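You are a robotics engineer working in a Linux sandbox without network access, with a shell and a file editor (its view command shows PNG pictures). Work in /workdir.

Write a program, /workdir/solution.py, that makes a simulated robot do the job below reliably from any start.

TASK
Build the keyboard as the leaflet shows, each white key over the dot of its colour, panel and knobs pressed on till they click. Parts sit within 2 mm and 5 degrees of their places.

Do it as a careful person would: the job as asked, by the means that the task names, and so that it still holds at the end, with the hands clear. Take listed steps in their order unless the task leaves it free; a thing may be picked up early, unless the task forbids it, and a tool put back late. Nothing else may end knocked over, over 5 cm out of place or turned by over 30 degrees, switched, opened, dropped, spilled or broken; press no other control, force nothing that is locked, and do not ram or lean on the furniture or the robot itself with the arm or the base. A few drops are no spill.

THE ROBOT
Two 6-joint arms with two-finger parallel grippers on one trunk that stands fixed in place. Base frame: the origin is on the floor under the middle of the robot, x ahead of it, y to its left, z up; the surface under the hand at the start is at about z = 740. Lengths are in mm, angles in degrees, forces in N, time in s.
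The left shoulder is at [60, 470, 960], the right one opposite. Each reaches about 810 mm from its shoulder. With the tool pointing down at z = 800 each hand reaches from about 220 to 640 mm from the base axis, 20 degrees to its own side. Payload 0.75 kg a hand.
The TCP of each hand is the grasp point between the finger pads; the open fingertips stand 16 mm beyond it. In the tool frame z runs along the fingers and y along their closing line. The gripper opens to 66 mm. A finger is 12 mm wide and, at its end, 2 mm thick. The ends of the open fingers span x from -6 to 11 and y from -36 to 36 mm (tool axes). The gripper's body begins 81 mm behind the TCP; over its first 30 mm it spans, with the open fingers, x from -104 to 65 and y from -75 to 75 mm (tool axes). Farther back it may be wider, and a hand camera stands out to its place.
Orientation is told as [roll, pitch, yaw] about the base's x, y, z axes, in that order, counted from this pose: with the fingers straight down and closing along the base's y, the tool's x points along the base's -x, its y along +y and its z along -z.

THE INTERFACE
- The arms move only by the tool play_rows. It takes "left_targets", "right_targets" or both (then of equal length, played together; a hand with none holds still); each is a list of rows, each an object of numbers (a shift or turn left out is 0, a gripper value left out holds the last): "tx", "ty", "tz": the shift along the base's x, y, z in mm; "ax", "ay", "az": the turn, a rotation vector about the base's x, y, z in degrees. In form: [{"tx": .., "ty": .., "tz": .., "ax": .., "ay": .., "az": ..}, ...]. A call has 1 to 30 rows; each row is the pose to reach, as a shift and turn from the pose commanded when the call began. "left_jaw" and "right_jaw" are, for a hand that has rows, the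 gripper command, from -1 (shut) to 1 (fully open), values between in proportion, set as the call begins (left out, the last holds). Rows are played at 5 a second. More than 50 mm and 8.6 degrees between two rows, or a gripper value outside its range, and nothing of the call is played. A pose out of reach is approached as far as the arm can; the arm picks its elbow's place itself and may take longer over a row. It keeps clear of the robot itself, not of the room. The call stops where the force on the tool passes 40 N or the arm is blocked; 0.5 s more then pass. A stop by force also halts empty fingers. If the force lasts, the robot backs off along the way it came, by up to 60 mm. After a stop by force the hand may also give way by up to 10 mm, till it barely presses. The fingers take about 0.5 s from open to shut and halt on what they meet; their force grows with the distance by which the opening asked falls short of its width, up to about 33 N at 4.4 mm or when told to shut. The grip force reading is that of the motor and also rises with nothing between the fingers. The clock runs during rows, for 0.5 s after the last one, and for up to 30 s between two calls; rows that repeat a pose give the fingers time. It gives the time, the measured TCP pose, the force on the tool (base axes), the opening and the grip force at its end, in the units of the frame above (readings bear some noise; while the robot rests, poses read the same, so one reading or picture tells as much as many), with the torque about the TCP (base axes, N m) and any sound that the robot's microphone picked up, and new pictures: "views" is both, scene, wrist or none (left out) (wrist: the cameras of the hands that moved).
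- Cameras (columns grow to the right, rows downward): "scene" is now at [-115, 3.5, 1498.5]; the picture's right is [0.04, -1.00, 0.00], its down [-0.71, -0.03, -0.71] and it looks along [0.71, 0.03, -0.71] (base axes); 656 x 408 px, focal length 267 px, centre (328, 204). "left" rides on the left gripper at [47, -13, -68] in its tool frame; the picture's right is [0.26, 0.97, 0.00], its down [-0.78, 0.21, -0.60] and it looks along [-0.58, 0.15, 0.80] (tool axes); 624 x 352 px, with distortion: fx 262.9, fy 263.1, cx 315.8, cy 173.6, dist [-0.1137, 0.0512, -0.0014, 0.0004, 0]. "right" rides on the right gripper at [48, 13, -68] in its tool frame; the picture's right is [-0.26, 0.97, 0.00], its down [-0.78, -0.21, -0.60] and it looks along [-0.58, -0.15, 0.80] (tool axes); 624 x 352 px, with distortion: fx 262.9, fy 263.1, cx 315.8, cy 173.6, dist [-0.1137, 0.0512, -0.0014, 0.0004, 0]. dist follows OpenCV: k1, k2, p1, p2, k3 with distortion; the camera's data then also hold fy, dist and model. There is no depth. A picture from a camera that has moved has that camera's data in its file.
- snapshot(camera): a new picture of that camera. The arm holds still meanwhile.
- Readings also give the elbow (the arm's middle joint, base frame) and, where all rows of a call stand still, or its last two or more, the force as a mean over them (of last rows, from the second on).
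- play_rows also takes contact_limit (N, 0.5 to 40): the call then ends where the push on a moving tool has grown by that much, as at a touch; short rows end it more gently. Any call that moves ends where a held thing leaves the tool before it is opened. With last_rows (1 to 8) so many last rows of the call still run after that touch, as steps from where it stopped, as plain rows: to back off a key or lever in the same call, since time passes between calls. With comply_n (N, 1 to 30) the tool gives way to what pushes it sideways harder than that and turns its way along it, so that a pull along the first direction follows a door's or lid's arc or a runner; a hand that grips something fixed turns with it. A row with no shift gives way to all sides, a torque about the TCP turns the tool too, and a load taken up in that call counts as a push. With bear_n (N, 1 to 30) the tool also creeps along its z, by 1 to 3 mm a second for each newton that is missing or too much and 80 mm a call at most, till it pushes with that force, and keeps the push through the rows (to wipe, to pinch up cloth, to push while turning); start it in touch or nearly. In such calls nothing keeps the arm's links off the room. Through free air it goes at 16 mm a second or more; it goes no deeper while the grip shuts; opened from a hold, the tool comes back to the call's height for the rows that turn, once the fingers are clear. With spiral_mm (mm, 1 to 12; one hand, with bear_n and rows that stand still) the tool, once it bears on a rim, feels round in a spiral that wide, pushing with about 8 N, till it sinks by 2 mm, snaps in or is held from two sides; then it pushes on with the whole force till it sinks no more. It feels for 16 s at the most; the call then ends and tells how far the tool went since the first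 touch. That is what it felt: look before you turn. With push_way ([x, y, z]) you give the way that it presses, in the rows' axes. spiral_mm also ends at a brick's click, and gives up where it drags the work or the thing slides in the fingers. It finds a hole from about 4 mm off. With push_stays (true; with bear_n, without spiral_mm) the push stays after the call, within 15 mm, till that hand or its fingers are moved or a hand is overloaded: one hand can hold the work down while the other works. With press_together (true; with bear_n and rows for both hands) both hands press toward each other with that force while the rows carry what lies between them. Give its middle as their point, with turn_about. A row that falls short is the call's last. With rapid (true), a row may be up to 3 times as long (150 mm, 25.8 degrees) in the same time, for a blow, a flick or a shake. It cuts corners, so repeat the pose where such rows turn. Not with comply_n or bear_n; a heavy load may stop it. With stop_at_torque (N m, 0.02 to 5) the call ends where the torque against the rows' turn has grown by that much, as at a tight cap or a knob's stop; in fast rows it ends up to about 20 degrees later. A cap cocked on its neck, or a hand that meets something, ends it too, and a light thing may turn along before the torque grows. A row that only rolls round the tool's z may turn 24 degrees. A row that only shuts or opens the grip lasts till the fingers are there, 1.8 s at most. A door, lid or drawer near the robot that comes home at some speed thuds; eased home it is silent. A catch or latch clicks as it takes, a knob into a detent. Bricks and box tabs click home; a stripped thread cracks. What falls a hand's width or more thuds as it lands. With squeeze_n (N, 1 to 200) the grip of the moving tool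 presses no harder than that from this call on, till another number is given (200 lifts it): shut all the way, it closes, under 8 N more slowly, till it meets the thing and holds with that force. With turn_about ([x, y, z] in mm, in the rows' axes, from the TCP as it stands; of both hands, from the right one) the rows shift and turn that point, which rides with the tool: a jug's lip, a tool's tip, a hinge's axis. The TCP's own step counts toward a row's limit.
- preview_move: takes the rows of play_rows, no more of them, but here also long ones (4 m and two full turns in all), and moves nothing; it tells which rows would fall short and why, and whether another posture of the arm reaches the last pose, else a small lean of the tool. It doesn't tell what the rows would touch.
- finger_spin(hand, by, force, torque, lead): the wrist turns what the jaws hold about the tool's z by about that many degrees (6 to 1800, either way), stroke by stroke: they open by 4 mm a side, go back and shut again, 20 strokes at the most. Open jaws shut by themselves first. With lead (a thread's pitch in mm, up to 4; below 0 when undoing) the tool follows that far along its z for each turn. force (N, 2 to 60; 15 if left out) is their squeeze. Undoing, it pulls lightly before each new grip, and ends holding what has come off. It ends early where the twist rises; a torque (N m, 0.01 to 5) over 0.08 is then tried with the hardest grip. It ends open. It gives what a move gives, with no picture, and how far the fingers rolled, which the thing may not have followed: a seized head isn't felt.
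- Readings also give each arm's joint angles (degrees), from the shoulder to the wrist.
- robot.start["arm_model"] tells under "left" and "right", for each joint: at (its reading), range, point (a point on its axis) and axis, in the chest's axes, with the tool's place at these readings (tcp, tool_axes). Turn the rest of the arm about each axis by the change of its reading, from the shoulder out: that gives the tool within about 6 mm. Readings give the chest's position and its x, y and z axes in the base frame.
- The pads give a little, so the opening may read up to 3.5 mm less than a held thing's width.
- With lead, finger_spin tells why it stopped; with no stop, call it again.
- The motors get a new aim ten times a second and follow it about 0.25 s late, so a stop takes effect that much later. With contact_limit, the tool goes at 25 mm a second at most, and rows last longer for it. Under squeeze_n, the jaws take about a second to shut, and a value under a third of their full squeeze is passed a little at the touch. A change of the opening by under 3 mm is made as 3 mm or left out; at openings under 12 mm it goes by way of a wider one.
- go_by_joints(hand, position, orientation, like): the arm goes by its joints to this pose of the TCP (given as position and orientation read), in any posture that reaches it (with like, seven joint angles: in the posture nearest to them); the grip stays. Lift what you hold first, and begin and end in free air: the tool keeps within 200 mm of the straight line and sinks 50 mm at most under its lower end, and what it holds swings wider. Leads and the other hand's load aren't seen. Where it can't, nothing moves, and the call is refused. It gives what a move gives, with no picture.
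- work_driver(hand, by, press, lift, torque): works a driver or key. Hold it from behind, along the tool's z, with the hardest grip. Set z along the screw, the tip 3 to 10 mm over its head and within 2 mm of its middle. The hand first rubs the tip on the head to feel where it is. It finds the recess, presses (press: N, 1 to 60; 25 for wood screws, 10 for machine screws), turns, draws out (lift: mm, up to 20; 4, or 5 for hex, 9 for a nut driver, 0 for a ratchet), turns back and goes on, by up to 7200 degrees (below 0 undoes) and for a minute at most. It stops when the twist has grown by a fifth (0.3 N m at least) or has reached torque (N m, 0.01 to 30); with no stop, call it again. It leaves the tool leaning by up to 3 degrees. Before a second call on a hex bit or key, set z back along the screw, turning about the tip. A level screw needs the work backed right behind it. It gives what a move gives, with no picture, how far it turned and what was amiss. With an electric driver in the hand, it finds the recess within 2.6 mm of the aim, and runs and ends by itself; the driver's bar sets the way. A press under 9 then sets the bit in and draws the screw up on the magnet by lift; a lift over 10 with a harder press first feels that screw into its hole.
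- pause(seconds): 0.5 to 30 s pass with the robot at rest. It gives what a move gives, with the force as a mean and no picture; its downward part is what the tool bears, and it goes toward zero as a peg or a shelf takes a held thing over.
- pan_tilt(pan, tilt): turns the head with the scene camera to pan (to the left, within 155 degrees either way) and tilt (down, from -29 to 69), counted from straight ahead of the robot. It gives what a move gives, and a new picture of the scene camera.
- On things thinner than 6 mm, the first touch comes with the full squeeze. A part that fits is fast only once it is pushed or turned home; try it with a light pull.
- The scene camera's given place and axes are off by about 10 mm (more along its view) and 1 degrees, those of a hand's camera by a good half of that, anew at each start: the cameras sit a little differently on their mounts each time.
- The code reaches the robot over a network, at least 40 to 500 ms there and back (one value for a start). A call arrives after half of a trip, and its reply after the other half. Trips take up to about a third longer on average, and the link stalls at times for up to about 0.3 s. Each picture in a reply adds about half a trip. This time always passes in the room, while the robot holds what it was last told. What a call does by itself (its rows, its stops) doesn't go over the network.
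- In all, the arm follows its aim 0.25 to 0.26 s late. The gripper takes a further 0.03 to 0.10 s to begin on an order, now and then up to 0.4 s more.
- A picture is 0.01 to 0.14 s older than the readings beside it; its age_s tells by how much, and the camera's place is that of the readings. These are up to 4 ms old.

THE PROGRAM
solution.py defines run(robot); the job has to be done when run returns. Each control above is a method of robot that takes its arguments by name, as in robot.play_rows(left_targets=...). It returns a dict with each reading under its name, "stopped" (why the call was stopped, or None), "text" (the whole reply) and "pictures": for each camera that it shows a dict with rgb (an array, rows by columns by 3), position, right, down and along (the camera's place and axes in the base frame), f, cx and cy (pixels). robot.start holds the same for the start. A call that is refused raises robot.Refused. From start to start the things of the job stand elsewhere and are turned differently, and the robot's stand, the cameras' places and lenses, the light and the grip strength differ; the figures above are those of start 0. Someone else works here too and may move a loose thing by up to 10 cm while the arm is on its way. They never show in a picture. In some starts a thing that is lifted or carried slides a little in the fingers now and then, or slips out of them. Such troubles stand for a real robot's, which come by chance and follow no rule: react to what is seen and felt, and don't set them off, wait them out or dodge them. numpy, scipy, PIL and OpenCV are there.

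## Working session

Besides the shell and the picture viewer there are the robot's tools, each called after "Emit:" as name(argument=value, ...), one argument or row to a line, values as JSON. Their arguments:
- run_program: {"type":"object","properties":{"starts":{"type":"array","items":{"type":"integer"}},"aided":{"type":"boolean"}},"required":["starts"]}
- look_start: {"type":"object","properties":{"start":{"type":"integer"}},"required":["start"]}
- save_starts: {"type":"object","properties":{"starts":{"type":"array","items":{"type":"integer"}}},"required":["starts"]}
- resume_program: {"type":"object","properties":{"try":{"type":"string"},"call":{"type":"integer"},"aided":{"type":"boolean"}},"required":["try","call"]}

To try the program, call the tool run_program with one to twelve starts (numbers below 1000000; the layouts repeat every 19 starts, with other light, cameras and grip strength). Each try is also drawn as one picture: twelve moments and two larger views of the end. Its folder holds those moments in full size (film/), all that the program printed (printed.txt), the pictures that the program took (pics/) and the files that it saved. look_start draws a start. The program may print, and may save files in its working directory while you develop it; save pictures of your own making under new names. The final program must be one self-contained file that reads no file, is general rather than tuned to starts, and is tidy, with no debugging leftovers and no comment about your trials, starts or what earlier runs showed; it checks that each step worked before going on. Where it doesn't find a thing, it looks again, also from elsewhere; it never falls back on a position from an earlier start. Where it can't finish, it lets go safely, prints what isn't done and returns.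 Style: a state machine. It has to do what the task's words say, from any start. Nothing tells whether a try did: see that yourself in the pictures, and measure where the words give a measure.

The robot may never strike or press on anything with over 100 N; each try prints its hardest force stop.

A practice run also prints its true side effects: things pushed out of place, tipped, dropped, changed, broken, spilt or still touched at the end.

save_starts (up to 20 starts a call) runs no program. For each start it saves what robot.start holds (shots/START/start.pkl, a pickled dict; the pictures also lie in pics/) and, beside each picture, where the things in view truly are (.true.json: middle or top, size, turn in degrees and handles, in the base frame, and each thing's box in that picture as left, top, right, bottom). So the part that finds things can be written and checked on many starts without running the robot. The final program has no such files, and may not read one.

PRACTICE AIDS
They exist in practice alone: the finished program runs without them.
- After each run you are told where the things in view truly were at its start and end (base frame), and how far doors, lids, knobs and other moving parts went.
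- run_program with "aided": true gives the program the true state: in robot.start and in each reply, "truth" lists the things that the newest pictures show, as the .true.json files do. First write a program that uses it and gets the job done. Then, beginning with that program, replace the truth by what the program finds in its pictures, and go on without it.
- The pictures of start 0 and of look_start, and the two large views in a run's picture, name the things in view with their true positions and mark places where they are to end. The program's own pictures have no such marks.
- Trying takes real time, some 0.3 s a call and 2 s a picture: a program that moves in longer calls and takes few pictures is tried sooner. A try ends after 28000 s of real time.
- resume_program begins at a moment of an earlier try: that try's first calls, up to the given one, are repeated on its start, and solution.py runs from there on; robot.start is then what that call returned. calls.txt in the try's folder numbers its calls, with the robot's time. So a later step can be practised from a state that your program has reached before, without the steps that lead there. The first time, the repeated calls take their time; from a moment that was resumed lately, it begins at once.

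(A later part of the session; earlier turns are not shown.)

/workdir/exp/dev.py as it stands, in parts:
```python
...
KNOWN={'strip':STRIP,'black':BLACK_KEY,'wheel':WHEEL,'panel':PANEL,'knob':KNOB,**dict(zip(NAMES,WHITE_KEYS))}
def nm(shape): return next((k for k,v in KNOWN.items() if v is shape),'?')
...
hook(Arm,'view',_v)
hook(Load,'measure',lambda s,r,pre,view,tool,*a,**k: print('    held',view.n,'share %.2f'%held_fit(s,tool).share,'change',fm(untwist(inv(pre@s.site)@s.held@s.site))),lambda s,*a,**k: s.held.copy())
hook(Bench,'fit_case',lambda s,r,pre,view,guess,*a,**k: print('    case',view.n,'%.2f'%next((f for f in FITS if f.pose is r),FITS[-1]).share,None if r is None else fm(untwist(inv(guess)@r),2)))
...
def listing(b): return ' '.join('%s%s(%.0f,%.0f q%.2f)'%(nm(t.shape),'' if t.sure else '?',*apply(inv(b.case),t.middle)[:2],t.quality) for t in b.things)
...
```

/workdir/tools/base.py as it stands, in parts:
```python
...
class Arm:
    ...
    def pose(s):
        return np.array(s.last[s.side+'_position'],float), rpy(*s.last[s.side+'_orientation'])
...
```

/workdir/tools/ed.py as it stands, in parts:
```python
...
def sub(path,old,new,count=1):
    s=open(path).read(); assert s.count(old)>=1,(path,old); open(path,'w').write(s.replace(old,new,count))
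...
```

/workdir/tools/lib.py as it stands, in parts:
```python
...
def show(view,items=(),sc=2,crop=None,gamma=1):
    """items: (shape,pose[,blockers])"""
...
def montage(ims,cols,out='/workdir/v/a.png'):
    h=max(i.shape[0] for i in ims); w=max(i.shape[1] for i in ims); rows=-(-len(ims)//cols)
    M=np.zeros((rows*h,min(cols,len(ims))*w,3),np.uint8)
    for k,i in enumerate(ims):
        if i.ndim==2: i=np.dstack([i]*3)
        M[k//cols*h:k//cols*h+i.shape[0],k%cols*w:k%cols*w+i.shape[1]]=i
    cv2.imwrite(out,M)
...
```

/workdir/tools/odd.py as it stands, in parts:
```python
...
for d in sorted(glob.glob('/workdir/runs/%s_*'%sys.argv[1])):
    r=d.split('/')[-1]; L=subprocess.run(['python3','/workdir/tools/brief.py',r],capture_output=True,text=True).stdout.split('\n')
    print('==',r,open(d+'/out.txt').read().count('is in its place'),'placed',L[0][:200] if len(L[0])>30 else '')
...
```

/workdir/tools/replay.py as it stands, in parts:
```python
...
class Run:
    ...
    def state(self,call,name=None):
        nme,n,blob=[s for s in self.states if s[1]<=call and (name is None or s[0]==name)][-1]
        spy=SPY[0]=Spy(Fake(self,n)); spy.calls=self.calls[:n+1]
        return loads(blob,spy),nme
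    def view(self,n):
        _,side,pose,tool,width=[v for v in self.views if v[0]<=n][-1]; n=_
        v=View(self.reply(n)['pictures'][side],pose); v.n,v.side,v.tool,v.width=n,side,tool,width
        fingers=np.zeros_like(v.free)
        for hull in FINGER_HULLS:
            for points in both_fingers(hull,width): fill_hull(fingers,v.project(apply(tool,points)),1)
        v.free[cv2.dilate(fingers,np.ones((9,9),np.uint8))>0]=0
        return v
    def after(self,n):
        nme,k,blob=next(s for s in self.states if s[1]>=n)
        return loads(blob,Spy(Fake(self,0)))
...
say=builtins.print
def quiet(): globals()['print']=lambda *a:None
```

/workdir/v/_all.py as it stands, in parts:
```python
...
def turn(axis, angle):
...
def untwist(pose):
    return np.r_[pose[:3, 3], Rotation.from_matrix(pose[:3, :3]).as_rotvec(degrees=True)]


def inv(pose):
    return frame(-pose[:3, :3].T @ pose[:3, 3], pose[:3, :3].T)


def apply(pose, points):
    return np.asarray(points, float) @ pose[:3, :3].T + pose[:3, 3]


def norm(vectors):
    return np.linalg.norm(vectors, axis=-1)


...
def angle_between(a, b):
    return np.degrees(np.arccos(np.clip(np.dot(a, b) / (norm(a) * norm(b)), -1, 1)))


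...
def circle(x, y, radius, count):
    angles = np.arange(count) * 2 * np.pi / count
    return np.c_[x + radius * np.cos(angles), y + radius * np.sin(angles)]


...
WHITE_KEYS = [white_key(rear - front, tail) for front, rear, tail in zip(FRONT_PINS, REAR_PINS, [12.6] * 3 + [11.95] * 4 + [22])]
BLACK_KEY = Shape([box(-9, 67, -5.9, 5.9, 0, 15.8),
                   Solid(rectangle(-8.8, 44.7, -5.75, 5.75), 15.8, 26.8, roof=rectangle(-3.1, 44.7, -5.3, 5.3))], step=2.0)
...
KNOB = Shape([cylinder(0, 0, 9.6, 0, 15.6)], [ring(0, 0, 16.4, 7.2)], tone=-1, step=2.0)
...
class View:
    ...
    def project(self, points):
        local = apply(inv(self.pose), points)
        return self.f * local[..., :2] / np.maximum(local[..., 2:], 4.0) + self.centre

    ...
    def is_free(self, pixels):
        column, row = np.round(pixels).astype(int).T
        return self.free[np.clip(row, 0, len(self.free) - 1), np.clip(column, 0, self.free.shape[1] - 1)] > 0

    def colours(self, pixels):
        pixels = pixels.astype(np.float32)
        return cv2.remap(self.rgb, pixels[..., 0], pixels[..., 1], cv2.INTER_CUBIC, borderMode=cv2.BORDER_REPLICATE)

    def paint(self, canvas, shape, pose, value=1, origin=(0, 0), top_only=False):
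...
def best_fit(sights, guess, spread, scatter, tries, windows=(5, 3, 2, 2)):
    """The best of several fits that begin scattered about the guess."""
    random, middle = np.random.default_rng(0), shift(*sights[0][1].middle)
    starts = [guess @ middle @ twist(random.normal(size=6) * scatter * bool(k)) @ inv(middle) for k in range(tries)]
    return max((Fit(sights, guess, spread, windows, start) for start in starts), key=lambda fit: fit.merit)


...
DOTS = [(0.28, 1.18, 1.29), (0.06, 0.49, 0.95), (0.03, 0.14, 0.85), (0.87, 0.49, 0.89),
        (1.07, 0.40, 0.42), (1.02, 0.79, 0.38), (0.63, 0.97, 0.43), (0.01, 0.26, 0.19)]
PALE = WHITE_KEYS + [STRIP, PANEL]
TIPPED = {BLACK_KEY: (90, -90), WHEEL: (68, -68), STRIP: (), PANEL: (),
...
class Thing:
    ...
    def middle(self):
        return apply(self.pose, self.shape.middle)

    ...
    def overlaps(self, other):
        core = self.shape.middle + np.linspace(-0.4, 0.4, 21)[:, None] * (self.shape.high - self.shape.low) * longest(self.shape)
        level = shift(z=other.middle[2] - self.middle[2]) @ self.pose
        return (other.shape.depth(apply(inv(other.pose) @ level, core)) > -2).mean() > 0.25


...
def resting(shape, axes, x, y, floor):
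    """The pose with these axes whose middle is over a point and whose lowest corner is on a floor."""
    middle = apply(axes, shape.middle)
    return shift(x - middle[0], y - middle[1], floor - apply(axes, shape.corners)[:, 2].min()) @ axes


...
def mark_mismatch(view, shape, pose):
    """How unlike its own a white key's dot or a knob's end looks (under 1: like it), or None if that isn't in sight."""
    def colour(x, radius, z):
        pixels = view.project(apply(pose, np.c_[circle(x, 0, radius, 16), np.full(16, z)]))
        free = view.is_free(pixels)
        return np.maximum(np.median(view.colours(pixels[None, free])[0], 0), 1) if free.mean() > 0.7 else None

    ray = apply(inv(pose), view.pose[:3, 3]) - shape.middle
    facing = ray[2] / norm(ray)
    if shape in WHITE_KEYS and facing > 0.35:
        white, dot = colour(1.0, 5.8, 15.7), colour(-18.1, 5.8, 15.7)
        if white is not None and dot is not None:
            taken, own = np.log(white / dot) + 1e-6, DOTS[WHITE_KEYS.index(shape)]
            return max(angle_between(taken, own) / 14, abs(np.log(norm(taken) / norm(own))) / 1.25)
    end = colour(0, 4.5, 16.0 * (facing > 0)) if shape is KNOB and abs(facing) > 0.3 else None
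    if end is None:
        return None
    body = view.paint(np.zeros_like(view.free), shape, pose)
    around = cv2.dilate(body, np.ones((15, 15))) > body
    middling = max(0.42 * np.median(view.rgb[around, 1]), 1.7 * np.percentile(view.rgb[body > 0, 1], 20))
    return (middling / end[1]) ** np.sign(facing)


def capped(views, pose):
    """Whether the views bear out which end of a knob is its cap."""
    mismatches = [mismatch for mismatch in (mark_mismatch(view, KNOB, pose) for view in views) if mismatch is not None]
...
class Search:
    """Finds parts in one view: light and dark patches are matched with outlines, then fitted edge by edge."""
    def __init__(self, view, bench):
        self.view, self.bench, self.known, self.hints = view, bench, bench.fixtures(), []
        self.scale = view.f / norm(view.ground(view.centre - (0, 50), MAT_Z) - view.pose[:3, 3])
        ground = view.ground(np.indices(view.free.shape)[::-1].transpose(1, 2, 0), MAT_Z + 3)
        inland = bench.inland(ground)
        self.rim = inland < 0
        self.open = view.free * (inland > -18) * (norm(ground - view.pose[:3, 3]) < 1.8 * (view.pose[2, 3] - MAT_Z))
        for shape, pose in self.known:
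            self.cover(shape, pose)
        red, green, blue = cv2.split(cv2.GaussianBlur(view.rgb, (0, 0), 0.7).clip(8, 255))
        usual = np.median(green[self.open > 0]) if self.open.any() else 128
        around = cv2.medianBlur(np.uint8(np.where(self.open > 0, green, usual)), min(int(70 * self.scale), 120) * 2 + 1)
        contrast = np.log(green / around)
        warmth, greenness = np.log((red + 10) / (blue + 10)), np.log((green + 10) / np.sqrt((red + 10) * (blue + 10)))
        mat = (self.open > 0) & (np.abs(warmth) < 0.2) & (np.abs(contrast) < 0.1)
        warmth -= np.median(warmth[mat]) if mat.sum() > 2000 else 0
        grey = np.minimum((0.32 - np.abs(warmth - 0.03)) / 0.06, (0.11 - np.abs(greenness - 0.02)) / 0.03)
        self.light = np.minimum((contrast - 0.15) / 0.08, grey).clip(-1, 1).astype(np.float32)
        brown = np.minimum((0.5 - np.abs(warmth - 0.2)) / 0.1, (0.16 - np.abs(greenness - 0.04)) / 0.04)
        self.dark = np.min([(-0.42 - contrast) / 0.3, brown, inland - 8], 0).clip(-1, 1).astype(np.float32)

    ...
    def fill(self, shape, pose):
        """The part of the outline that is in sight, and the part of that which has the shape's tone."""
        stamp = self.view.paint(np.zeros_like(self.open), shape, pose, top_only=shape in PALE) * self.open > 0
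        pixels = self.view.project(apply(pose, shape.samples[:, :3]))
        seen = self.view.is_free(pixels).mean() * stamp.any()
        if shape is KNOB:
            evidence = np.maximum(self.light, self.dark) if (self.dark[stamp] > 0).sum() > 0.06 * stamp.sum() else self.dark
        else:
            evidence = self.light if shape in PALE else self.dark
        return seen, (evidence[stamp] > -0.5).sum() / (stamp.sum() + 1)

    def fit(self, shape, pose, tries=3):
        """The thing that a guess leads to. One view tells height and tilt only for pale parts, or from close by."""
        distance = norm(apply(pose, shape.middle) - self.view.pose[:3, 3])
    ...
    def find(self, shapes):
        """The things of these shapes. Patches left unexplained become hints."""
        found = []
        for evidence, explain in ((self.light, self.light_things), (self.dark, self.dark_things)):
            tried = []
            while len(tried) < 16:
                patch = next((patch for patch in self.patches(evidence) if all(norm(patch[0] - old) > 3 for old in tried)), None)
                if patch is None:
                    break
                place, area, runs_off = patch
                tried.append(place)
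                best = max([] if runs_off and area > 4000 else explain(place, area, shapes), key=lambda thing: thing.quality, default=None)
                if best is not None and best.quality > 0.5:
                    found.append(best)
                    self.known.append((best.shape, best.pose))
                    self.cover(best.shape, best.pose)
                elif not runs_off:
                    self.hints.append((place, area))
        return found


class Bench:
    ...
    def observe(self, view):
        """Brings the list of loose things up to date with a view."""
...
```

View /workdir/v/a.png

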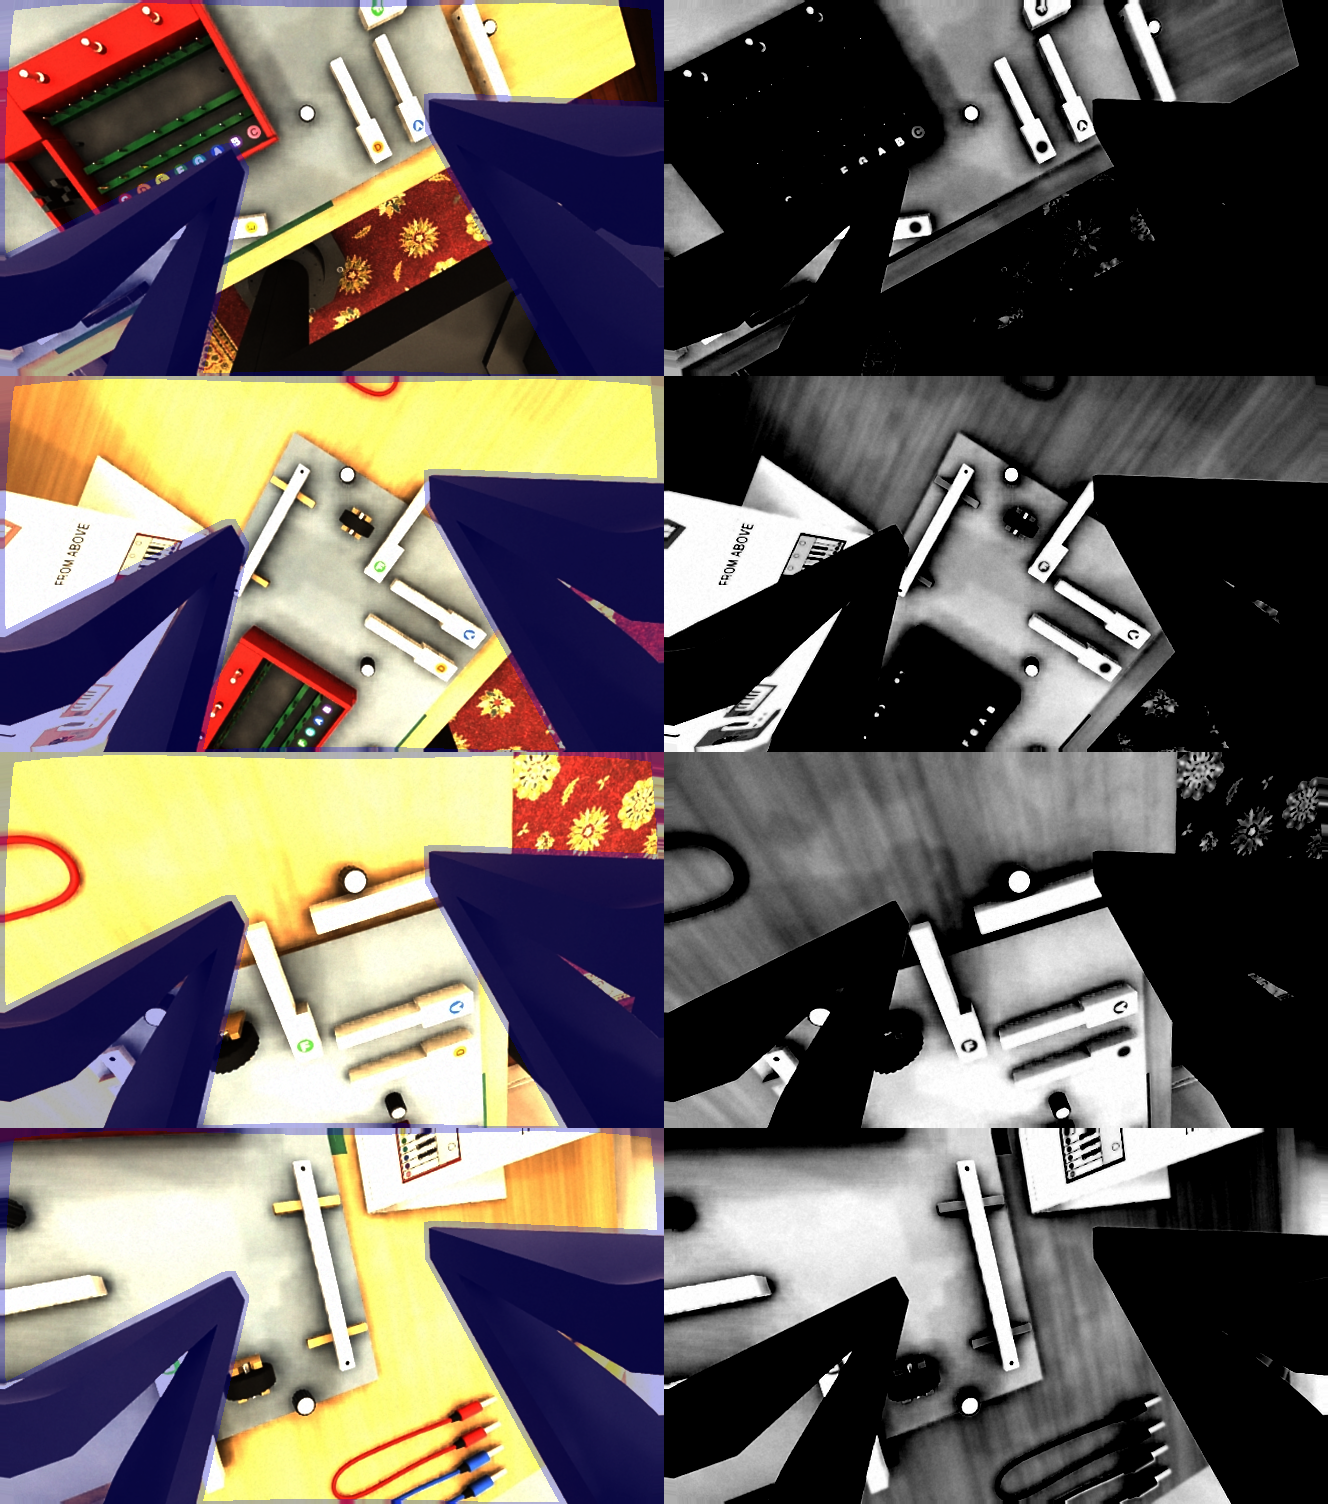

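```bash
cd /workdir/tools && cat > /tmp/e4.py <<'E'
import sys; sys.path.insert(0,'/workdir/tools')
from replay import *
quiet()
def cols(view,pose):
    out=[]
    for x in (1.0,-18.1):
        px=view.project(apply(pose,np.c_[circle(x,0,5.8,16),np.full(16,15.7)])); 
        if view.is_free(px).mean()<.9: return None
        out.append(np.median(view.colours(px[None])[0],0))
    return out
R=Run('030_start184'); b=R.after(30)
T={'orange':(405,-385,757,-90),'yellow':(363,-164,757,-22),'green':(493,-498,757,179),'blue':(405,-440,757,-90),'red':(405,120,757,-93),'purple':(405,65,757,-87)}
for k,(x,y,z,a) in T.items():
    sh=KNOWN[k]; pose=resting(sh,turn('z',a+90),x,y,749)
    for n,side,*_ in R.views[14:45]:
        v=R.view(n)
        if v.is_free(v.project(apply(pose,sh.corners))).mean()<.9: continue
        f=best_fit([(v,sh,())],pose,(8,8,3,1,1,5),(4,4,1,.5,.5,2),8)
        c=cols(v,f.pose)
        if c is None or f.share<.4: continue
        body=v.paint(np.zeros_like(v.free),sh,f.pose); ar=(cv2.dilate(body,np.ones((31,31)))>body)&(v.free>0)
        say(k,n,side,'share %.2f'%f.share,np.round(c[0]),np.round(c[1]),np.round(np.log(c[0]/c[1]),2),DOTS[WHITE_KEYS.index(sh)],'around',np.median(v.rgb[ar],0).round(),'mis %.2f'%mark_mismatch(v,sh,f.pose))
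E
python3 /tmp/e4.py
```

```text
orange 25 right share 0.90 [255. 255. 255.] [252. 231. 141.] [0.01 0.1  0.59] (0.06, 0.49, 0.95) around [205. 203. 188.] mis 1.28
orange 26 right share 0.93 [255. 255. 255.] [253. 237. 142.] [0.01 0.07 0.58] (0.06, 0.49, 0.95) around [216. 214. 198.] mis 1.45
orange 27 right share 0.93 [255. 255. 255.] [255. 251. 177.] [0.   0.02 0.36] (0.06, 0.49, 0.95) around [230. 229. 210.] mis 1.79
orange 28 right share 0.88 [254. 254. 255.] [254. 251. 179.] [-0.    0.01  0.35] (0.06, 0.49, 0.95) around [238. 236. 215.] mis 1.80
orange 29 right share 0.92 [255. 255. 255.] [255. 246. 166.] [-0.    0.03  0.43] (0.06, 0.49, 0.95) around [227. 225. 203.] mis 1.64
orange 38 left share 0.89 [243. 238. 216.] [218. 149.  99.] [0.11 0.47 0.79] (0.06, 0.49, 0.95) around [127. 122. 107.] mis 0.35
orange 56 right share 0.88 [255. 255. 255.] [253. 247. 135.] [0.01 0.03 0.63] (0.06, 0.49, 0.95) around [216. 212. 197.] mis 1.75
yellow 24 right share 0.97 [255. 255. 255.] [252. 251. 153.] [0.01 0.02 0.51] (0.03, 0.14, 0.85) around [201. 200. 184.] mis 0.54
yellow 30 right share 0.86 [255. 255. 255.] [252. 253. 195.] [0.01 0.01 0.27] (0.03, 0.14, 0.85) around [242. 239. 204.] mis 0.94
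yellow 37 left share 0.80 [240. 234. 211.] [232. 202.  90.] [0.04 0.14 0.85] (0.03, 0.14, 0.85) around [118. 115. 104.] mis 0.03
yellow 55 right share 0.92 [255. 255. 255.] [251. 250. 138.] [0.02 0.02 0.61] (0.03, 0.14, 0.85) around [208. 204. 181.] mis 0.55
yellow 56 right share 0.92 [254. 255. 254.] [253. 253. 192.] [0.   0.01 0.28] (0.03, 0.14, 0.85) around [246. 244. 219.] mis 0.89
green 26 right share 0.46 [254. 255. 255.] [246. 255. 235.] [ 0.03 -0.    0.08] (0.87, 0.49, 0.89) around [230. 220. 188.] mis 2.27
green 28 right share 0.41 [255. 255. 254.] [253. 255. 250.] [0.01 0.   0.02] (0.87, 0.49, 0.89) around [225. 216. 181.] mis 3.38
blue 26 right share 0.99 [255. 255. 255.] [172. 198. 227.] [0.39 0.25 0.12] (1.02, 0.79, 0.38) around [217. 215. 197.] mis 0.82
blue 27 right share 0.98 [254. 254. 254.] [173. 194. 225.] [0.38 0.27 0.12] (1.02, 0.79, 0.38) around [211. 209. 192.] mis 0.82
blue 28 right share 0.93 [254. 255. 255.] [179. 198. 221.] [0.35 0.25 0.14] (1.02, 0.79, 0.38) around [215. 213. 194.] mis 0.87
blue 29 right share 0.90 [255. 255. 255.] [174. 191. 220.] [0.38 0.29 0.15] (1.02, 0.79, 0.38) around [206. 204. 185.] mis 0.79
blue 45 right share 0.74 [255. 255. 255.] [166. 198. 229.] [0.43 0.25 0.11] (1.02, 0.79, 0.38) around [235. 232. 215.] mis 0.78
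blue 56 right share 0.93 [254. 254. 254.] [166. 206. 238.] [0.42 0.21 0.07] (1.02, 0.79, 0.38) around [221. 217. 200.] mis 0.99
red 34 left share 0.86 [242. 238. 221.] [191. 104.  90.] [0.24 0.82 0.9 ] (0.28, 1.18, 1.29) around [125. 123. 109.] mis 0.28
red 37 left share 0.99 [242. 232. 211.] [173.  78.  63.] [0.34 1.1  1.21] (0.28, 1.18, 1.29) around [116. 113. 104.] mis 0.19
red 40 left share 0.88 [235. 231. 214.] [188.  92.  77.] [0.22 0.92 1.03] (0.28, 1.18, 1.29) around [125. 124. 110.] mis 0.19
purple 32 right share 0.88 [255. 255. 255.] [234. 203. 234.] [0.09 0.23 0.08] (0.63, 0.97, 0.43) around [230. 230. 214.] mis 1.25
purple 34 left share 0.91 [241. 237. 226.] [146. 117. 139.] [0.5  0.71 0.49] (0.63, 0.97, 0.43) around [125. 124. 111.] mis 0.65
purple 38 left share 0.99 [244. 236. 216.] [126.  96. 120.] [0.66 0.9  0.59] (0.63, 0.97, 0.43) around [114. 113. 104.] mis 0.57
```

```bash
cd /workdir/tools && cat ed.py && python3 - <<'E'
from ed import *
sub(F,'''    ray = apply(inv(pose), view.pose[:3, 3]) - shape.middle
    facing = ray[2] / norm(ray)
    if shape in WHITE_KEYS and facing > 0.35:
        white, dot = colour(1.0, 5.8, 15.7), colour(-18.1, 5.8, 15.7)
        if white is not None and dot is not None:
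            taken, own = np.log(white / dot) + 1e-6, DOTS[WHITE_KEYS.index(shape)]
            return max(angle_between(taken, own) / 14, abs(np.log(norm(taken) / norm(own))) / 1.25)
    end = colour(0, 4.5, 16.0 * (facing > 0)) if shape is KNOB and abs(facing) > 0.3 else None
    if end is None:
        return None
    body = view.paint(np.zeros_like(view.free), shape, pose)
    around = cv2.dilate(body, np.ones((15, 15))) > body
    middling = max(0.42 * np.median(view.rgb[around, 1]), 1.7 * np.percentile(view.rgb[body > 0, 1], 20))
    return (middling / end[1]) ** np.sign(facing)
''','''    ray = apply(inv(pose), view.pose[:3, 3]) - shape.middle
    facing = ray[2] / norm(ray)
    if shape in WHITE_KEYS and facing > 0.35:
        white, mark = colour(1.0, 5.8, 15.7), colour(-18.1, 5.8, 15.7)
    elif shape is KNOB and abs(facing) > 0.3:
        white = mark = colour(0, 4.5, 16.0 * (facing > 0))
    else:
        return None
    if white is None or mark is None:
        return None
    body = view.paint(np.zeros_like(view.free), shape, pose)
    ground = np.median(view.rgb[cv2.dilate(body, np.ones((15, 15))) > body, 1])
    if shape is KNOB:
        return (max(0.42 * ground, 1.7 * np.percentile(view.rgb[body > 0, 1], 20)) / mark[1]) ** np.sign(facing)
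    taken, bleached = np.log(white / mark) + 1e-6, np.log(max(ground / BRIGHT_GROUND, 1)) * (white.min() > CLIPPED)
    owns = [np.maximum(np.subtract(DOTS[WHITE_KEYS.index(shape)], loss), 0.01) for loss in np.linspace(0, bleached, 4)]
    return min(max(angle_between(taken, own) / 14, abs(np.log(norm(taken) / norm(own))) / 1.25) for own in owns)
''')
sub(F,'''PALE = WHITE_KEYS''','''# On a ground brighter than this, white parts reach the top of the camera's range and their dots are bleached.
BRIGHT_GROUND, CLIPPED = 140.0, 248.0
PALE = WHITE_KEYS''')
sub(F,'''        self.light = np.minimum((contrast - 0.15) / 0.08, grey).clip(-1, 1).astype(np.float32)
''','''        glaring = (np.min([red, green, blue], 0) - CLIPPED) / 4
        self.light = np.minimum(np.maximum((contrast - 0.15) / 0.08, glaring), grey).clip(-1, 1).astype(np.float32)
''')
E
cat > resurvey.py <<'E'
from replay import *
import sys
quiet()
# resurvey.py run: replays the survey's views with the present code
for name in sys.argv[1:]:
    R=Run(name); n0=[s[1] for s in R.states if s[0]=='survey'][0]; n1=[s[1] for s in R.states if s[0]=='next_step'][0]
    b,_=R.state(n0,'survey'); t=time.time()
    for n,*_ in R.views:
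        if n0<n<=n1: b.bench.observe(R.view(n))
    say(name,len(b.bench.things),'%.0fs'%(time.time()-t),listing(b.bench))
    old=R.state(n1,'next_step')[0].bench; say('   old',len(old.things),listing(old))
E
python3 resurvey.py 030_start184
```

```text
import os; os.chdir('/workdir')
A,C,F,P,B,V,D,S,K='src/40_arm.py','src/50_calibration.py','src/60_finding.py','src/70_planning.py','src/80_builder.py','src/30_views.py','exp/dev.py','src/20_shapes.py','src/25_parts.py'
def sub(path,old,new,count=1):
    s=open(path).read(); assert s.count(old)>=1,(path,old); open(path,'w').write(s.replace(old,new,count))
def cut(path,start,end,new):
    s=open(path).read(); i=s.index(start); j=s.index(end,i); open(path,'w').write(s[:i]+new+s[j:])
030_start184 18 48s black(96,232 q1.00) black(-19,-362 q0.89) black(96,275 q1.00) panel(186,274 q0.93) purple(-35,247 q0.96) yellow(-77,19 q0.96) knob(-18,-389 q0.80) red(-35,304 q0.86) knob(144,-337 q0.92) knob(-10,-145 q0.87) wheel(105,-299 q0.81) black(-101,165 q0.91) strip(190,-228 q0.80) black(-11,488 q0.82) blue(-33,-258 q0.71) teal?(-43,421 q0.83) orange(-34,-204 q0.90) green(51,-327 q0.58)
   old 14 black(96,232 q1.00) black(96,275 q1.00) panel(186,274 q0.93) purple(-35,247 q0.96) red(-35,304 q0.86) knob(-10,-145 q0.87) wheel(105,-299 q0.81) black(-101,165 q0.91) knob(144,-338 q0.90) black(-11,488 q0.82) black(68,411 q0.85) strip(191,-227 q0.65) yellow(-77,18 q0.86) teal?(-43,421 q0.83)
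```

```bash
cd /workdir/tools && cat > /tmp/e5.py <<'E'
import sys; sys.path.insert(0,'/workdir/tools')
from replay import *
R=Run('030_start184'); b,_=R.state(23,'survey')
ims=[]
for n,*_ in R.views:
    if 23<n<=45:
        v=R.view(n); s=Search(v,b.bench); b.bench.observe(v)
        if n in (25,27,28,45):
            ims.append(show(v,[(t.shape,t.pose) for t in b.bench.things],sc=1,gamma=1.5)); ims.append(np.uint8(np.dstack([(s.dark+1)*127,(s.light+1)*127,s.open*60])))
montage(ims,2)
E
python3 /tmp/e5.py
```

```text
    observe 24 right gone: [] new: [('yellow', 0.96), ('knob', 0.93), ('blue', 0.66), ('teal?', 0.54)]
    observe 25 right gone: ['teal'] new: [('orange', 0.88), ('pink?', 0.67)]
    observe 26 right gone: [] new: [('wheel', 0.84), ('green', 0.77), ('knob', 0.56)]
    observe 27 right gone: [] new: [('knob', 0.89)]
    observe 28 right gone: [] new: [('strip', 0.75)]
    observe 29 right gone: [] new: []
    observe 30 right gone: [] new: []
    observe 31 right gone: [] new: [('panel', 0.84)]
    observe 32 right gone: [] new: [('black', 1.0), ('black', 1.0), ('black', 0.91), ('purple', 0.66), ('black', 0.65)]
    observe 34 left gone: [] new: [('red', 0.94)]
    observe 35 left gone: [] new: [('black', 0.82), ('teal?', 0.84)]
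    observe 36 left gone: [] new: []
    observe 37 left gone: [] new: []
    observe 38 left gone: [] new: []
    observe 39 left gone: [] new: []
    observe 40 left gone: [] new: []
    observe 41 left gone: [] new: []
    observe 42 left gone: [] new: []
    observe 44 right gone: [] new: []
    observe 45 right gone: ['green', 'black', 'pink'] new: [('black', 0.89), ('green', 0.58)]
```

View /workdir/v/a.png

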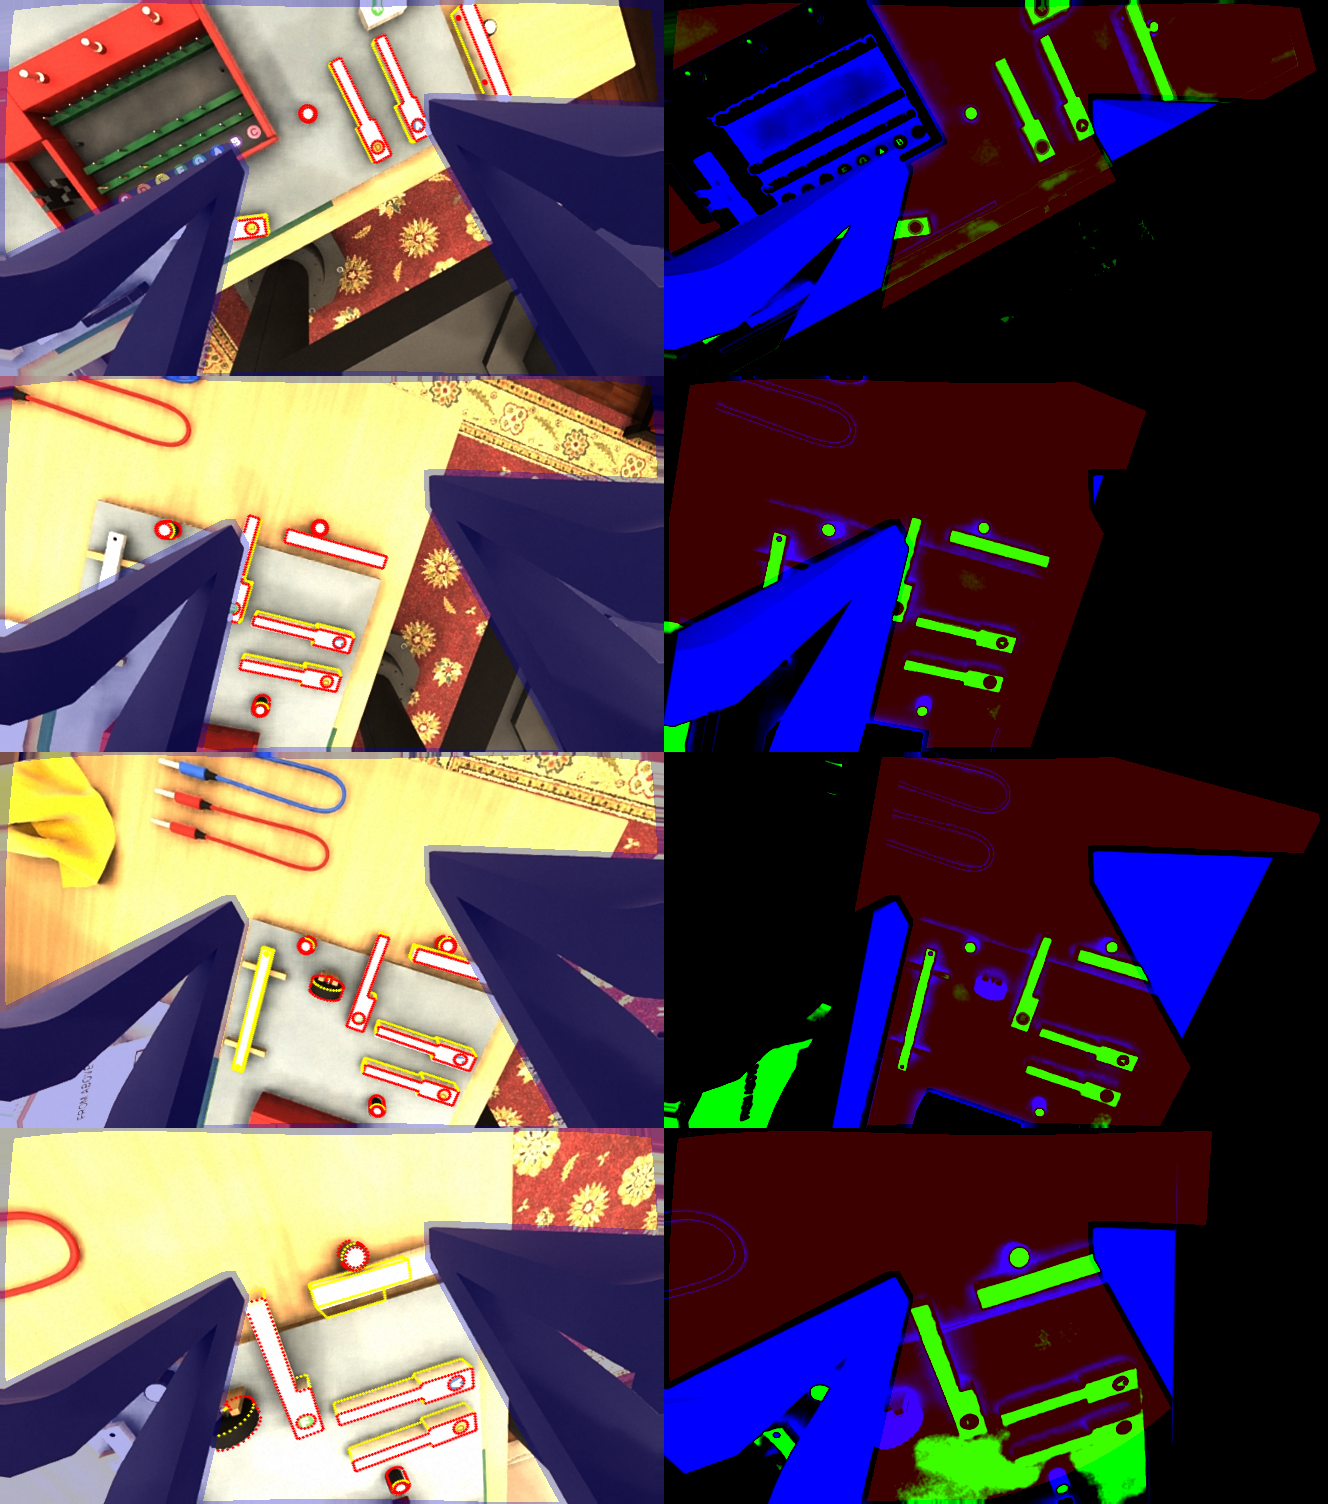

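```bash
cd /workdir/tools && cat > /tmp/e6.py <<'E'
import sys; sys.path.insert(0,'/workdir/tools')
from replay import *
quiet()
R=Run('030_start184'); b,_=R.state(23,'survey')
for n,*_ in R.views:
    if 23<n<=29: b.bench.observe(R.view(n))
t=[t for t in b.bench.things if nm(t.shape)=='green'][0]; say(untwist(inv(b.bench.case)@t.pose),t.quality)
for n in (26,27,28,29,45,48,49,54):
    v=R.view(n); s=Search(v,b.bench); o=s.fit(t.shape,t.pose,8)
    c=[np.median(v.colours(v.project(apply(o.pose,np.c_[circle(x,0,5.8,16),np.full(16,15.7)]))[None])[0],0) for x in (1,-18.1)]
    say(n,'q %.2f'%o.quality,o.sure,s.fill(t.shape,o.pose),np.log(c[0]/c[1]),mark_mismatch(v,t.shape,o.pose),untwist(inv(b.bench.case)@o.pose))
E
python3 /tmp/e6.py
```

```text
[  56.35 -289.45   -3.91   -1.88   -0.91  -90.82] 0.8726313342717275
26 q 0.77 True (np.float64(1.0), np.float64(0.8187772925764192)) [0.33 0.07 0.48] 0.7308185190352738 [  54.06 -288.04   -7.12    1.28    0.89  -90.79]
27 q 0.32 False (np.float64(0.6108949416342413), np.float64(0.7221374045801526)) [0.5  0.14 0.65] None [  55.05 -288.58   -8.56   -3.02   -3.96  -92.24]
28 q 0.87 True (np.float64(1.0), np.float64(0.7823275862068966)) [0.22 0.06 0.33] 0.7429657856576862 [  56.63 -290.14   -2.61   -2.08   -1.79  -90.73]
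29 q 0.79 True (np.float64(0.8054474708171206), np.float64(0.8203389830508474)) [0.25 0.07 0.37] 0.8244815002364927 [  55.47 -289.01   -1.85   -7.32   -3.02  -90.15]
45 q 0.59 True (np.float64(0.9571984435797666), np.float64(0.7840236686390533)) [0.23 0.04 0.36] 0.9300775619830767 [  52.9  -299.94    4.03   -0.15   -9.73  -92.66]
48 q 0.40 False (np.float64(0.8599221789883269), np.float64(0.8176206509539843)) [0.27 0.06 0.41] None [  54.25 -285.76   -8.96    1.15    0.53  -91.35]
49 q 0.24 False (np.float64(0.8521400778210116), np.float64(0.8483113909559244)) [0.21 0.05 0.34] None [  54.31 -285.8    -8.56    1.48    1.48  -91.5 ]
54 q 0.74 True (np.float64(1.0), np.float64(0.826236559139785)) [0.31 0.06 0.44] 0.7696831102557781 [  55.51 -287.66   -8.99    0.99   -1.06  -91.37]
```

```bash
cd /workdir/tools && python3 - <<'E'
from ed import *
sub(F,'''        else:
            evidence = self.light if shape in PALE else self.dark
        return seen, (evidence[stamp] > -0.5).sum() / (stamp.sum() + 1)
''','''        else:
            evidence = self.light if shape in PALE else self.dark
        alien = (self.light[stamp] > 0.9).sum() * (shape is BLACK_KEY)
        return seen, max((evidence[stamp] > -0.5).sum() - alien, 0) / (stamp.sum() + 1)
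''')
E
(python3 resurvey.py 030_start184 030_start185 030_start188 > /tmp/a.txt &  python3 resurvey.py 030_start186 030_start189 025_start166 > /tmp/b.txt; wait); ls -d ../runs/*start166; cat /tmp/a.txt /tmp/b.txt
```

```text
../runs/026_start166
030_start184 18 51s black(96,232 q1.00) black(-19,-362 q0.89) black(96,275 q1.00) panel(186,274 q0.93) purple(-35,247 q0.96) yellow(-77,19 q0.96) knob(-18,-389 q0.80) red(-35,304 q0.86) knob(144,-337 q0.92) knob(-10,-145 q0.87) wheel(105,-299 q0.81) black(-101,165 q0.91) strip(190,-228 q0.80) black(-11,488 q0.82) blue(-33,-258 q0.71) teal?(-43,421 q0.83) orange(-34,-204 q0.90) green(51,-327 q0.58)
   old 14 black(96,232 q1.00) black(96,275 q1.00) panel(186,274 q0.93) purple(-35,247 q0.96) red(-35,304 q0.86) knob(-10,-145 q0.87) wheel(105,-299 q0.81) black(-101,165 q0.91) knob(144,-338 q0.90) black(-11,488 q0.82) black(68,411 q0.85) strip(191,-227 q0.65) yellow(-77,18 q0.86) teal?(-43,421 q0.83)
030_start185 19 51s yellow(-104,149 q0.94) black(99,318 q0.92) purple(-35,247 q0.89) black(99,232 q0.96) panel(187,273 q0.98) black(99,275 q0.91) knob(0,-265 q0.98) black(99,360 q0.85) orange(-34,-203 q0.97) blue(-51,-394 q0.95) black(97,187 q0.80) green(-33,-313 q0.94) red(-16,388 q0.92) knob(58,-148 q0.92) wheel(108,-297 q0.87) strip(191,-226 q0.87) pink(-34,-148 q0.97) teal(156,407 q0.55) knob(-126,-198 q0.73)
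   old 19 yellow(-104,149 q0.94) black(99,318 q0.92) purple(-35,247 q0.89) black(99,232 q0.96) panel(187,273 q0.98) black(99,275 q0.91) knob(0,-265 q0.98) black(99,360 q0.85) orange(-34,-203 q0.97) blue(-51,-394 q0.95) black(97,187 q0.80) green(-33,-313 q0.94) red(-16,388 q0.92) knob(58,-148 q0.92) wheel(108,-297 q0.87) strip(191,-226 q0.87) pink(-34,-148 q0.97) teal(156,407 q0.55) knob(-126,-198 q0.73)
030_start188 18 44s black(96,232 q1.00) purple(-37,248 q0.94) knob(138,-256 q0.86) orange(-37,-202 q0.98) black(-86,97 q0.99) red(5,473 q0.89) blue(62,-196 q0.96) black(164,412 q0.86) knob(147,-344 q0.95) panel(185,274 q0.96) green(-70,-362 q0.94) teal(-62,341 q0.93) knob(51,-293 q0.90) black(-28,292 q0.81) yellow(-36,194 q0.82) black(208,-245 q0.71) strip(189,-227 q0.84) wheel(102,-298 q0.81)
   old 18 black(96,232 q1.00) purple(-37,248 q0.94) knob(138,-256 q0.86) orange(-37,-202 q0.98) black(-86,97 q0.99) red(5,473 q0.89) blue(62,-196 q0.96) black(164,412 q0.86) knob(147,-344 q0.95) panel(185,274 q0.96) green(-70,-362 q0.94) teal(-62,341 q0.93) knob(51,-293 q0.90) black(-28,292 q0.81) yellow(-36,194 q0.82) black(208,-245 q0.71) strip(189,-227 q0.84) wheel(102,-298 q0.81)
030_start186 19 28s panel(185,273 q0.98) blue(-38,-256 q0.97) green(-82,-397 q0.98) orange(-38,-201 q0.97) red(-37,303 q0.96) pink(-2,-151 q0.95) purple(-37,247 q0.95) teal(-57,437 q0.94) knob(-26,-390 q0.94) knob(54,-224 q0.92) black(60,234 q0.93) knob(138,-153 q0.91) wheel(100,-299 q0.92) yellow(-99,-37 q0.90) strip(188,-227 q0.88) black(128,438 q0.88) black(-54,124 q0.78) black(38,445 q0.81) black(95,316 q0.80)
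   old 19 panel(185,273 q0.98) blue(-38,-256 q0.97) green(-82,-397 q0.98) orange(-38,-201 q0.97) red(-37,303 q0.96) pink(-2,-151 q0.95) purple(-37,247 q0.95) teal(-57,437 q0.94) knob(-26,-390 q0.94) knob(54,-224 q0.92) black(60,234 q0.93) knob(138,-153 q0.91) wheel(100,-299 q0.92) yellow(-99,-37 q0.90) strip(188,-227 q0.88) black(128,438 q0.88) black(-54,124 q0.78) black(38,445 q0.81) black(95,316 q0.80)
030_start189 19 44s black(99,187 q0.92) pink(-88,-137 q0.94) knob(127,-169 q0.87) panel(188,273 q0.98) blue(-34,-257 q0.97) red(-48,309 q0.97) green(-34,-312 q0.97) orange(22,-210 q0.96) purple(-33,249 q0.96) knob(-62,-384 q0.95) teal(-33,359 q0.94) black(99,230 q0.90) strip(190,-227 q0.73) black(94,468 q0.89) black(-63,421 q0.84) wheel(106,-298 q0.81) knob(246,-248 q0.65) yellow?(-139,152 q0.81) black(148,419 q0.75)
   old 19 black(99,187 q0.96) pink(-88,-137 q0.94) knob(127,-169 q0.87) panel(188,273 q0.98) blue(-34,-257 q0.97) red(-48,309 q0.97) green(-34,-312 q0.97) orange(22,-210 q0.96) purple(-33,249 q0.96) knob(-62,-384 q0.95) teal(-33,359 q0.94) black(99,230 q0.90) strip(190,-227 q0.73) black(146,418 q0.89) black(94,468 q0.89) wheel(106,-298 q0.81) black(-63,421 q0.81) knob(246,-248 q0.65) yellow?(-139,152 q0.81)Traceback (most recent call last):
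  File "/workdir/tools/resurvey.py", line 6, in <module>
    R=Run(name); n0=[s[1] for s in R.states if s[0]=='survey'][0]; n1=[s[1] for s in R.states if s[0]=='next_step'][0]
  File "/workdir/tools/replay.py", line 19, in __init__
    self.d=d if d[0]=='/' else '/workdir/runs/'+d; self.__dict__.update(pickle.load(open(self.d+'/log.pkl','rb')))
                                                                                    ~~~~^^^^^^^^^^^^^^^^^^^^^^^^
FileNotFoundError: [Errno 2] No such file or directory: '/workdir/runs/025_start166/log.pkl'
```

```bash
cd /workdir/tools && cat > /tmp/e7.py <<'E'
import sys; sys.path.insert(0,'/workdir/tools')
from replay import *
quiet()
R=Run('030_start184'); b,_=R.state(23,'survey')
for n,*_ in R.views:
    if 23<n<=45: b.bench.observe(R.view(n))
v=R.view(45); s=Search(v,b.bench)
for t in b.bench.things:
    if t.middle[1]<-500: say(nm(t.shape),untwist(inv(b.bench.case)@t.pose),t.quality,t.distance,s.fill(t.shape,t.pose))
say(len(b.bench.hints))
E
python3 /tmp/e7.py
```

```text
black [   9.85 -375.74  -12.36   -0.14  127.5   126.58] 0.8889608427335387 206.3032403724028 (np.float64(1.0), np.float64(0.0))
knob [ -17.9  -389.22  -19.     -0.93   -0.16   -0.16] 0.8015158332409499 198.87601485165692 (np.float64(1.0), np.float64(0.8818791946308725))
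knob [ 144.4  -337.11  -10.64    0.05   -0.18   -0.16] 0.9170751078508038 323.0717015163968 (np.float64(0.0), np.float64(0.0))
green [  52.83 -299.66    3.73   -0.52   -8.97  -92.68] 0.5806707830507811 211.6462319210011 (np.float64(0.9571984435797666), np.float64(0.7851435335898195))
21
```

```bash
cd /workdir/tools && python3 - <<'E'
from ed import *
sub(F,'''        alien = (self.light[stamp] > 0.9).sum() * (shape is BLACK_KEY)
        return seen, max((evidence[stamp] > -0.5).sum() - alien, 0) / (stamp.sum() + 1)
''','''        return seen, (evidence[stamp] > -0.5).sum() / (stamp.sum() + 1)
''')
sub(F,'''                if best is not None and best.quality > 0.5:
''','''                if best is not None and best.quality > 0.5 and not any(best.overlaps(other) for other in found if other.shape in PALE):
''')
E
(python3 resurvey.py 030_start184 030_start188 > /tmp/a.txt &  python3 resurvey.py 030_start189 026_start166 > /tmp/b.txt; wait); cat /tmp/a.txt /tmp/b.txt
```

```text
030_start184 18 47s black(96,232 q1.00) black(-19,-362 q0.89) black(96,275 q1.00) panel(186,274 q0.93) purple(-35,247 q0.96) yellow(-77,19 q0.96) knob(-18,-389 q0.80) red(-35,304 q0.86) knob(144,-337 q0.92) knob(-10,-145 q0.87) wheel(105,-299 q0.81) black(-101,165 q0.91) strip(190,-228 q0.80) black(-11,488 q0.82) blue(-33,-258 q0.71) teal?(-43,421 q0.83) orange(-34,-204 q0.90) green(51,-327 q0.58)
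   old 14 black(96,232 q1.00) black(96,275 q1.00) panel(186,274 q0.93) purple(-35,247 q0.96) red(-35,304 q0.86) knob(-10,-145 q0.87) wheel(105,-299 q0.81) black(-101,165 q0.91) knob(144,-338 q0.90) black(-11,488 q0.82) black(68,411 q0.85) strip(191,-227 q0.65) yellow(-77,18 q0.86) teal?(-43,421 q0.83)
030_start188 18 46s black(96,232 q1.00) purple(-37,248 q0.94) knob(138,-256 q0.86) orange(-37,-202 q0.98) black(-86,97 q0.99) red(5,473 q0.89) blue(62,-196 q0.96) black(164,412 q0.86) knob(147,-344 q0.95) panel(185,274 q0.96) green(-70,-362 q0.94) teal(-62,341 q0.93) knob(51,-293 q0.90) black(-28,292 q0.81) yellow(-36,194 q0.82) black(208,-245 q0.71) strip(189,-227 q0.84) wheel(102,-298 q0.81)
   old 18 black(96,232 q1.00) purple(-37,248 q0.94) knob(138,-256 q0.86) orange(-37,-202 q0.98) black(-86,97 q0.99) red(5,473 q0.89) blue(62,-196 q0.96) black(164,412 q0.86) knob(147,-344 q0.95) panel(185,274 q0.96) green(-70,-362 q0.94) teal(-62,341 q0.93) knob(51,-293 q0.90) black(-28,292 q0.81) yellow(-36,194 q0.82) black(208,-245 q0.71) strip(189,-227 q0.84) wheel(102,-298 q0.81)
030_start189 19 41s black(99,187 q0.96) pink(-88,-137 q0.94) knob(127,-169 q0.87) panel(188,273 q0.98) blue(-34,-257 q0.97) red(-48,309 q0.97) green(-34,-312 q0.97) orange(22,-210 q0.96) purple(-33,249 q0.96) knob(-62,-384 q0.95) teal(-33,359 q0.94) black(99,230 q0.90) strip(190,-227 q0.73) black(146,418 q0.89) black(94,468 q0.89) wheel(106,-298 q0.81) black(-63,421 q0.81) knob(246,-248 q0.65) yellow?(-139,152 q0.81)
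   old 19 black(99,187 q0.96) pink(-88,-137 q0.94) knob(127,-169 q0.87) panel(188,273 q0.98) blue(-34,-257 q0.97) red(-48,309 q0.97) green(-34,-312 q0.97) orange(22,-210 q0.96) purple(-33,249 q0.96) knob(-62,-384 q0.95) teal(-33,359 q0.94) black(99,230 q0.90) strip(190,-227 q0.73) black(146,418 q0.89) black(94,468 q0.89) wheel(106,-298 q0.81) black(-63,421 q0.81) knob(246,-248 q0.65) yellow?(-139,152 q0.81)
026_start166 18 50s green(-34,-313 q0.92) red(-16,388 q0.91) black(98,188 q0.88) knob(-1,-266 q0.90) panel(187,273 q0.98) orange(-34,-202 q0.96) blue(-52,-394 q0.96) knob(57,-148 q0.93) black(98,274 q0.97) black(99,317 q0.79) purple(-34,249 q0.90) black(99,359 q0.76) pink(-36,-148 q0.79) strip(192,-226 q0.87) yellow(-105,148 q0.86) black(97,230 q0.70) wheel(106,-298 q0.81) knob(-124,-199 q0.78)
   old 18 green(-34,-313 q0.92) red(-16,388 q0.91) black(98,188 q0.88) knob(-1,-266 q0.90) panel(187,273 q0.98) orange(-34,-202 q0.96) blue(-52,-394 q0.96) knob(57,-148 q0.93) black(98,274 q0.97) black(99,317 q0.79) black(99,359 q0.76) purple(-34,249 q0.90) pink(-36,-148 q0.79) strip(192,-226 q0.87) yellow(-105,148 q0.86) black(97,230 q0.70) wheel(106,-298 q0.81) knob(-124,-199 q0.78)
```

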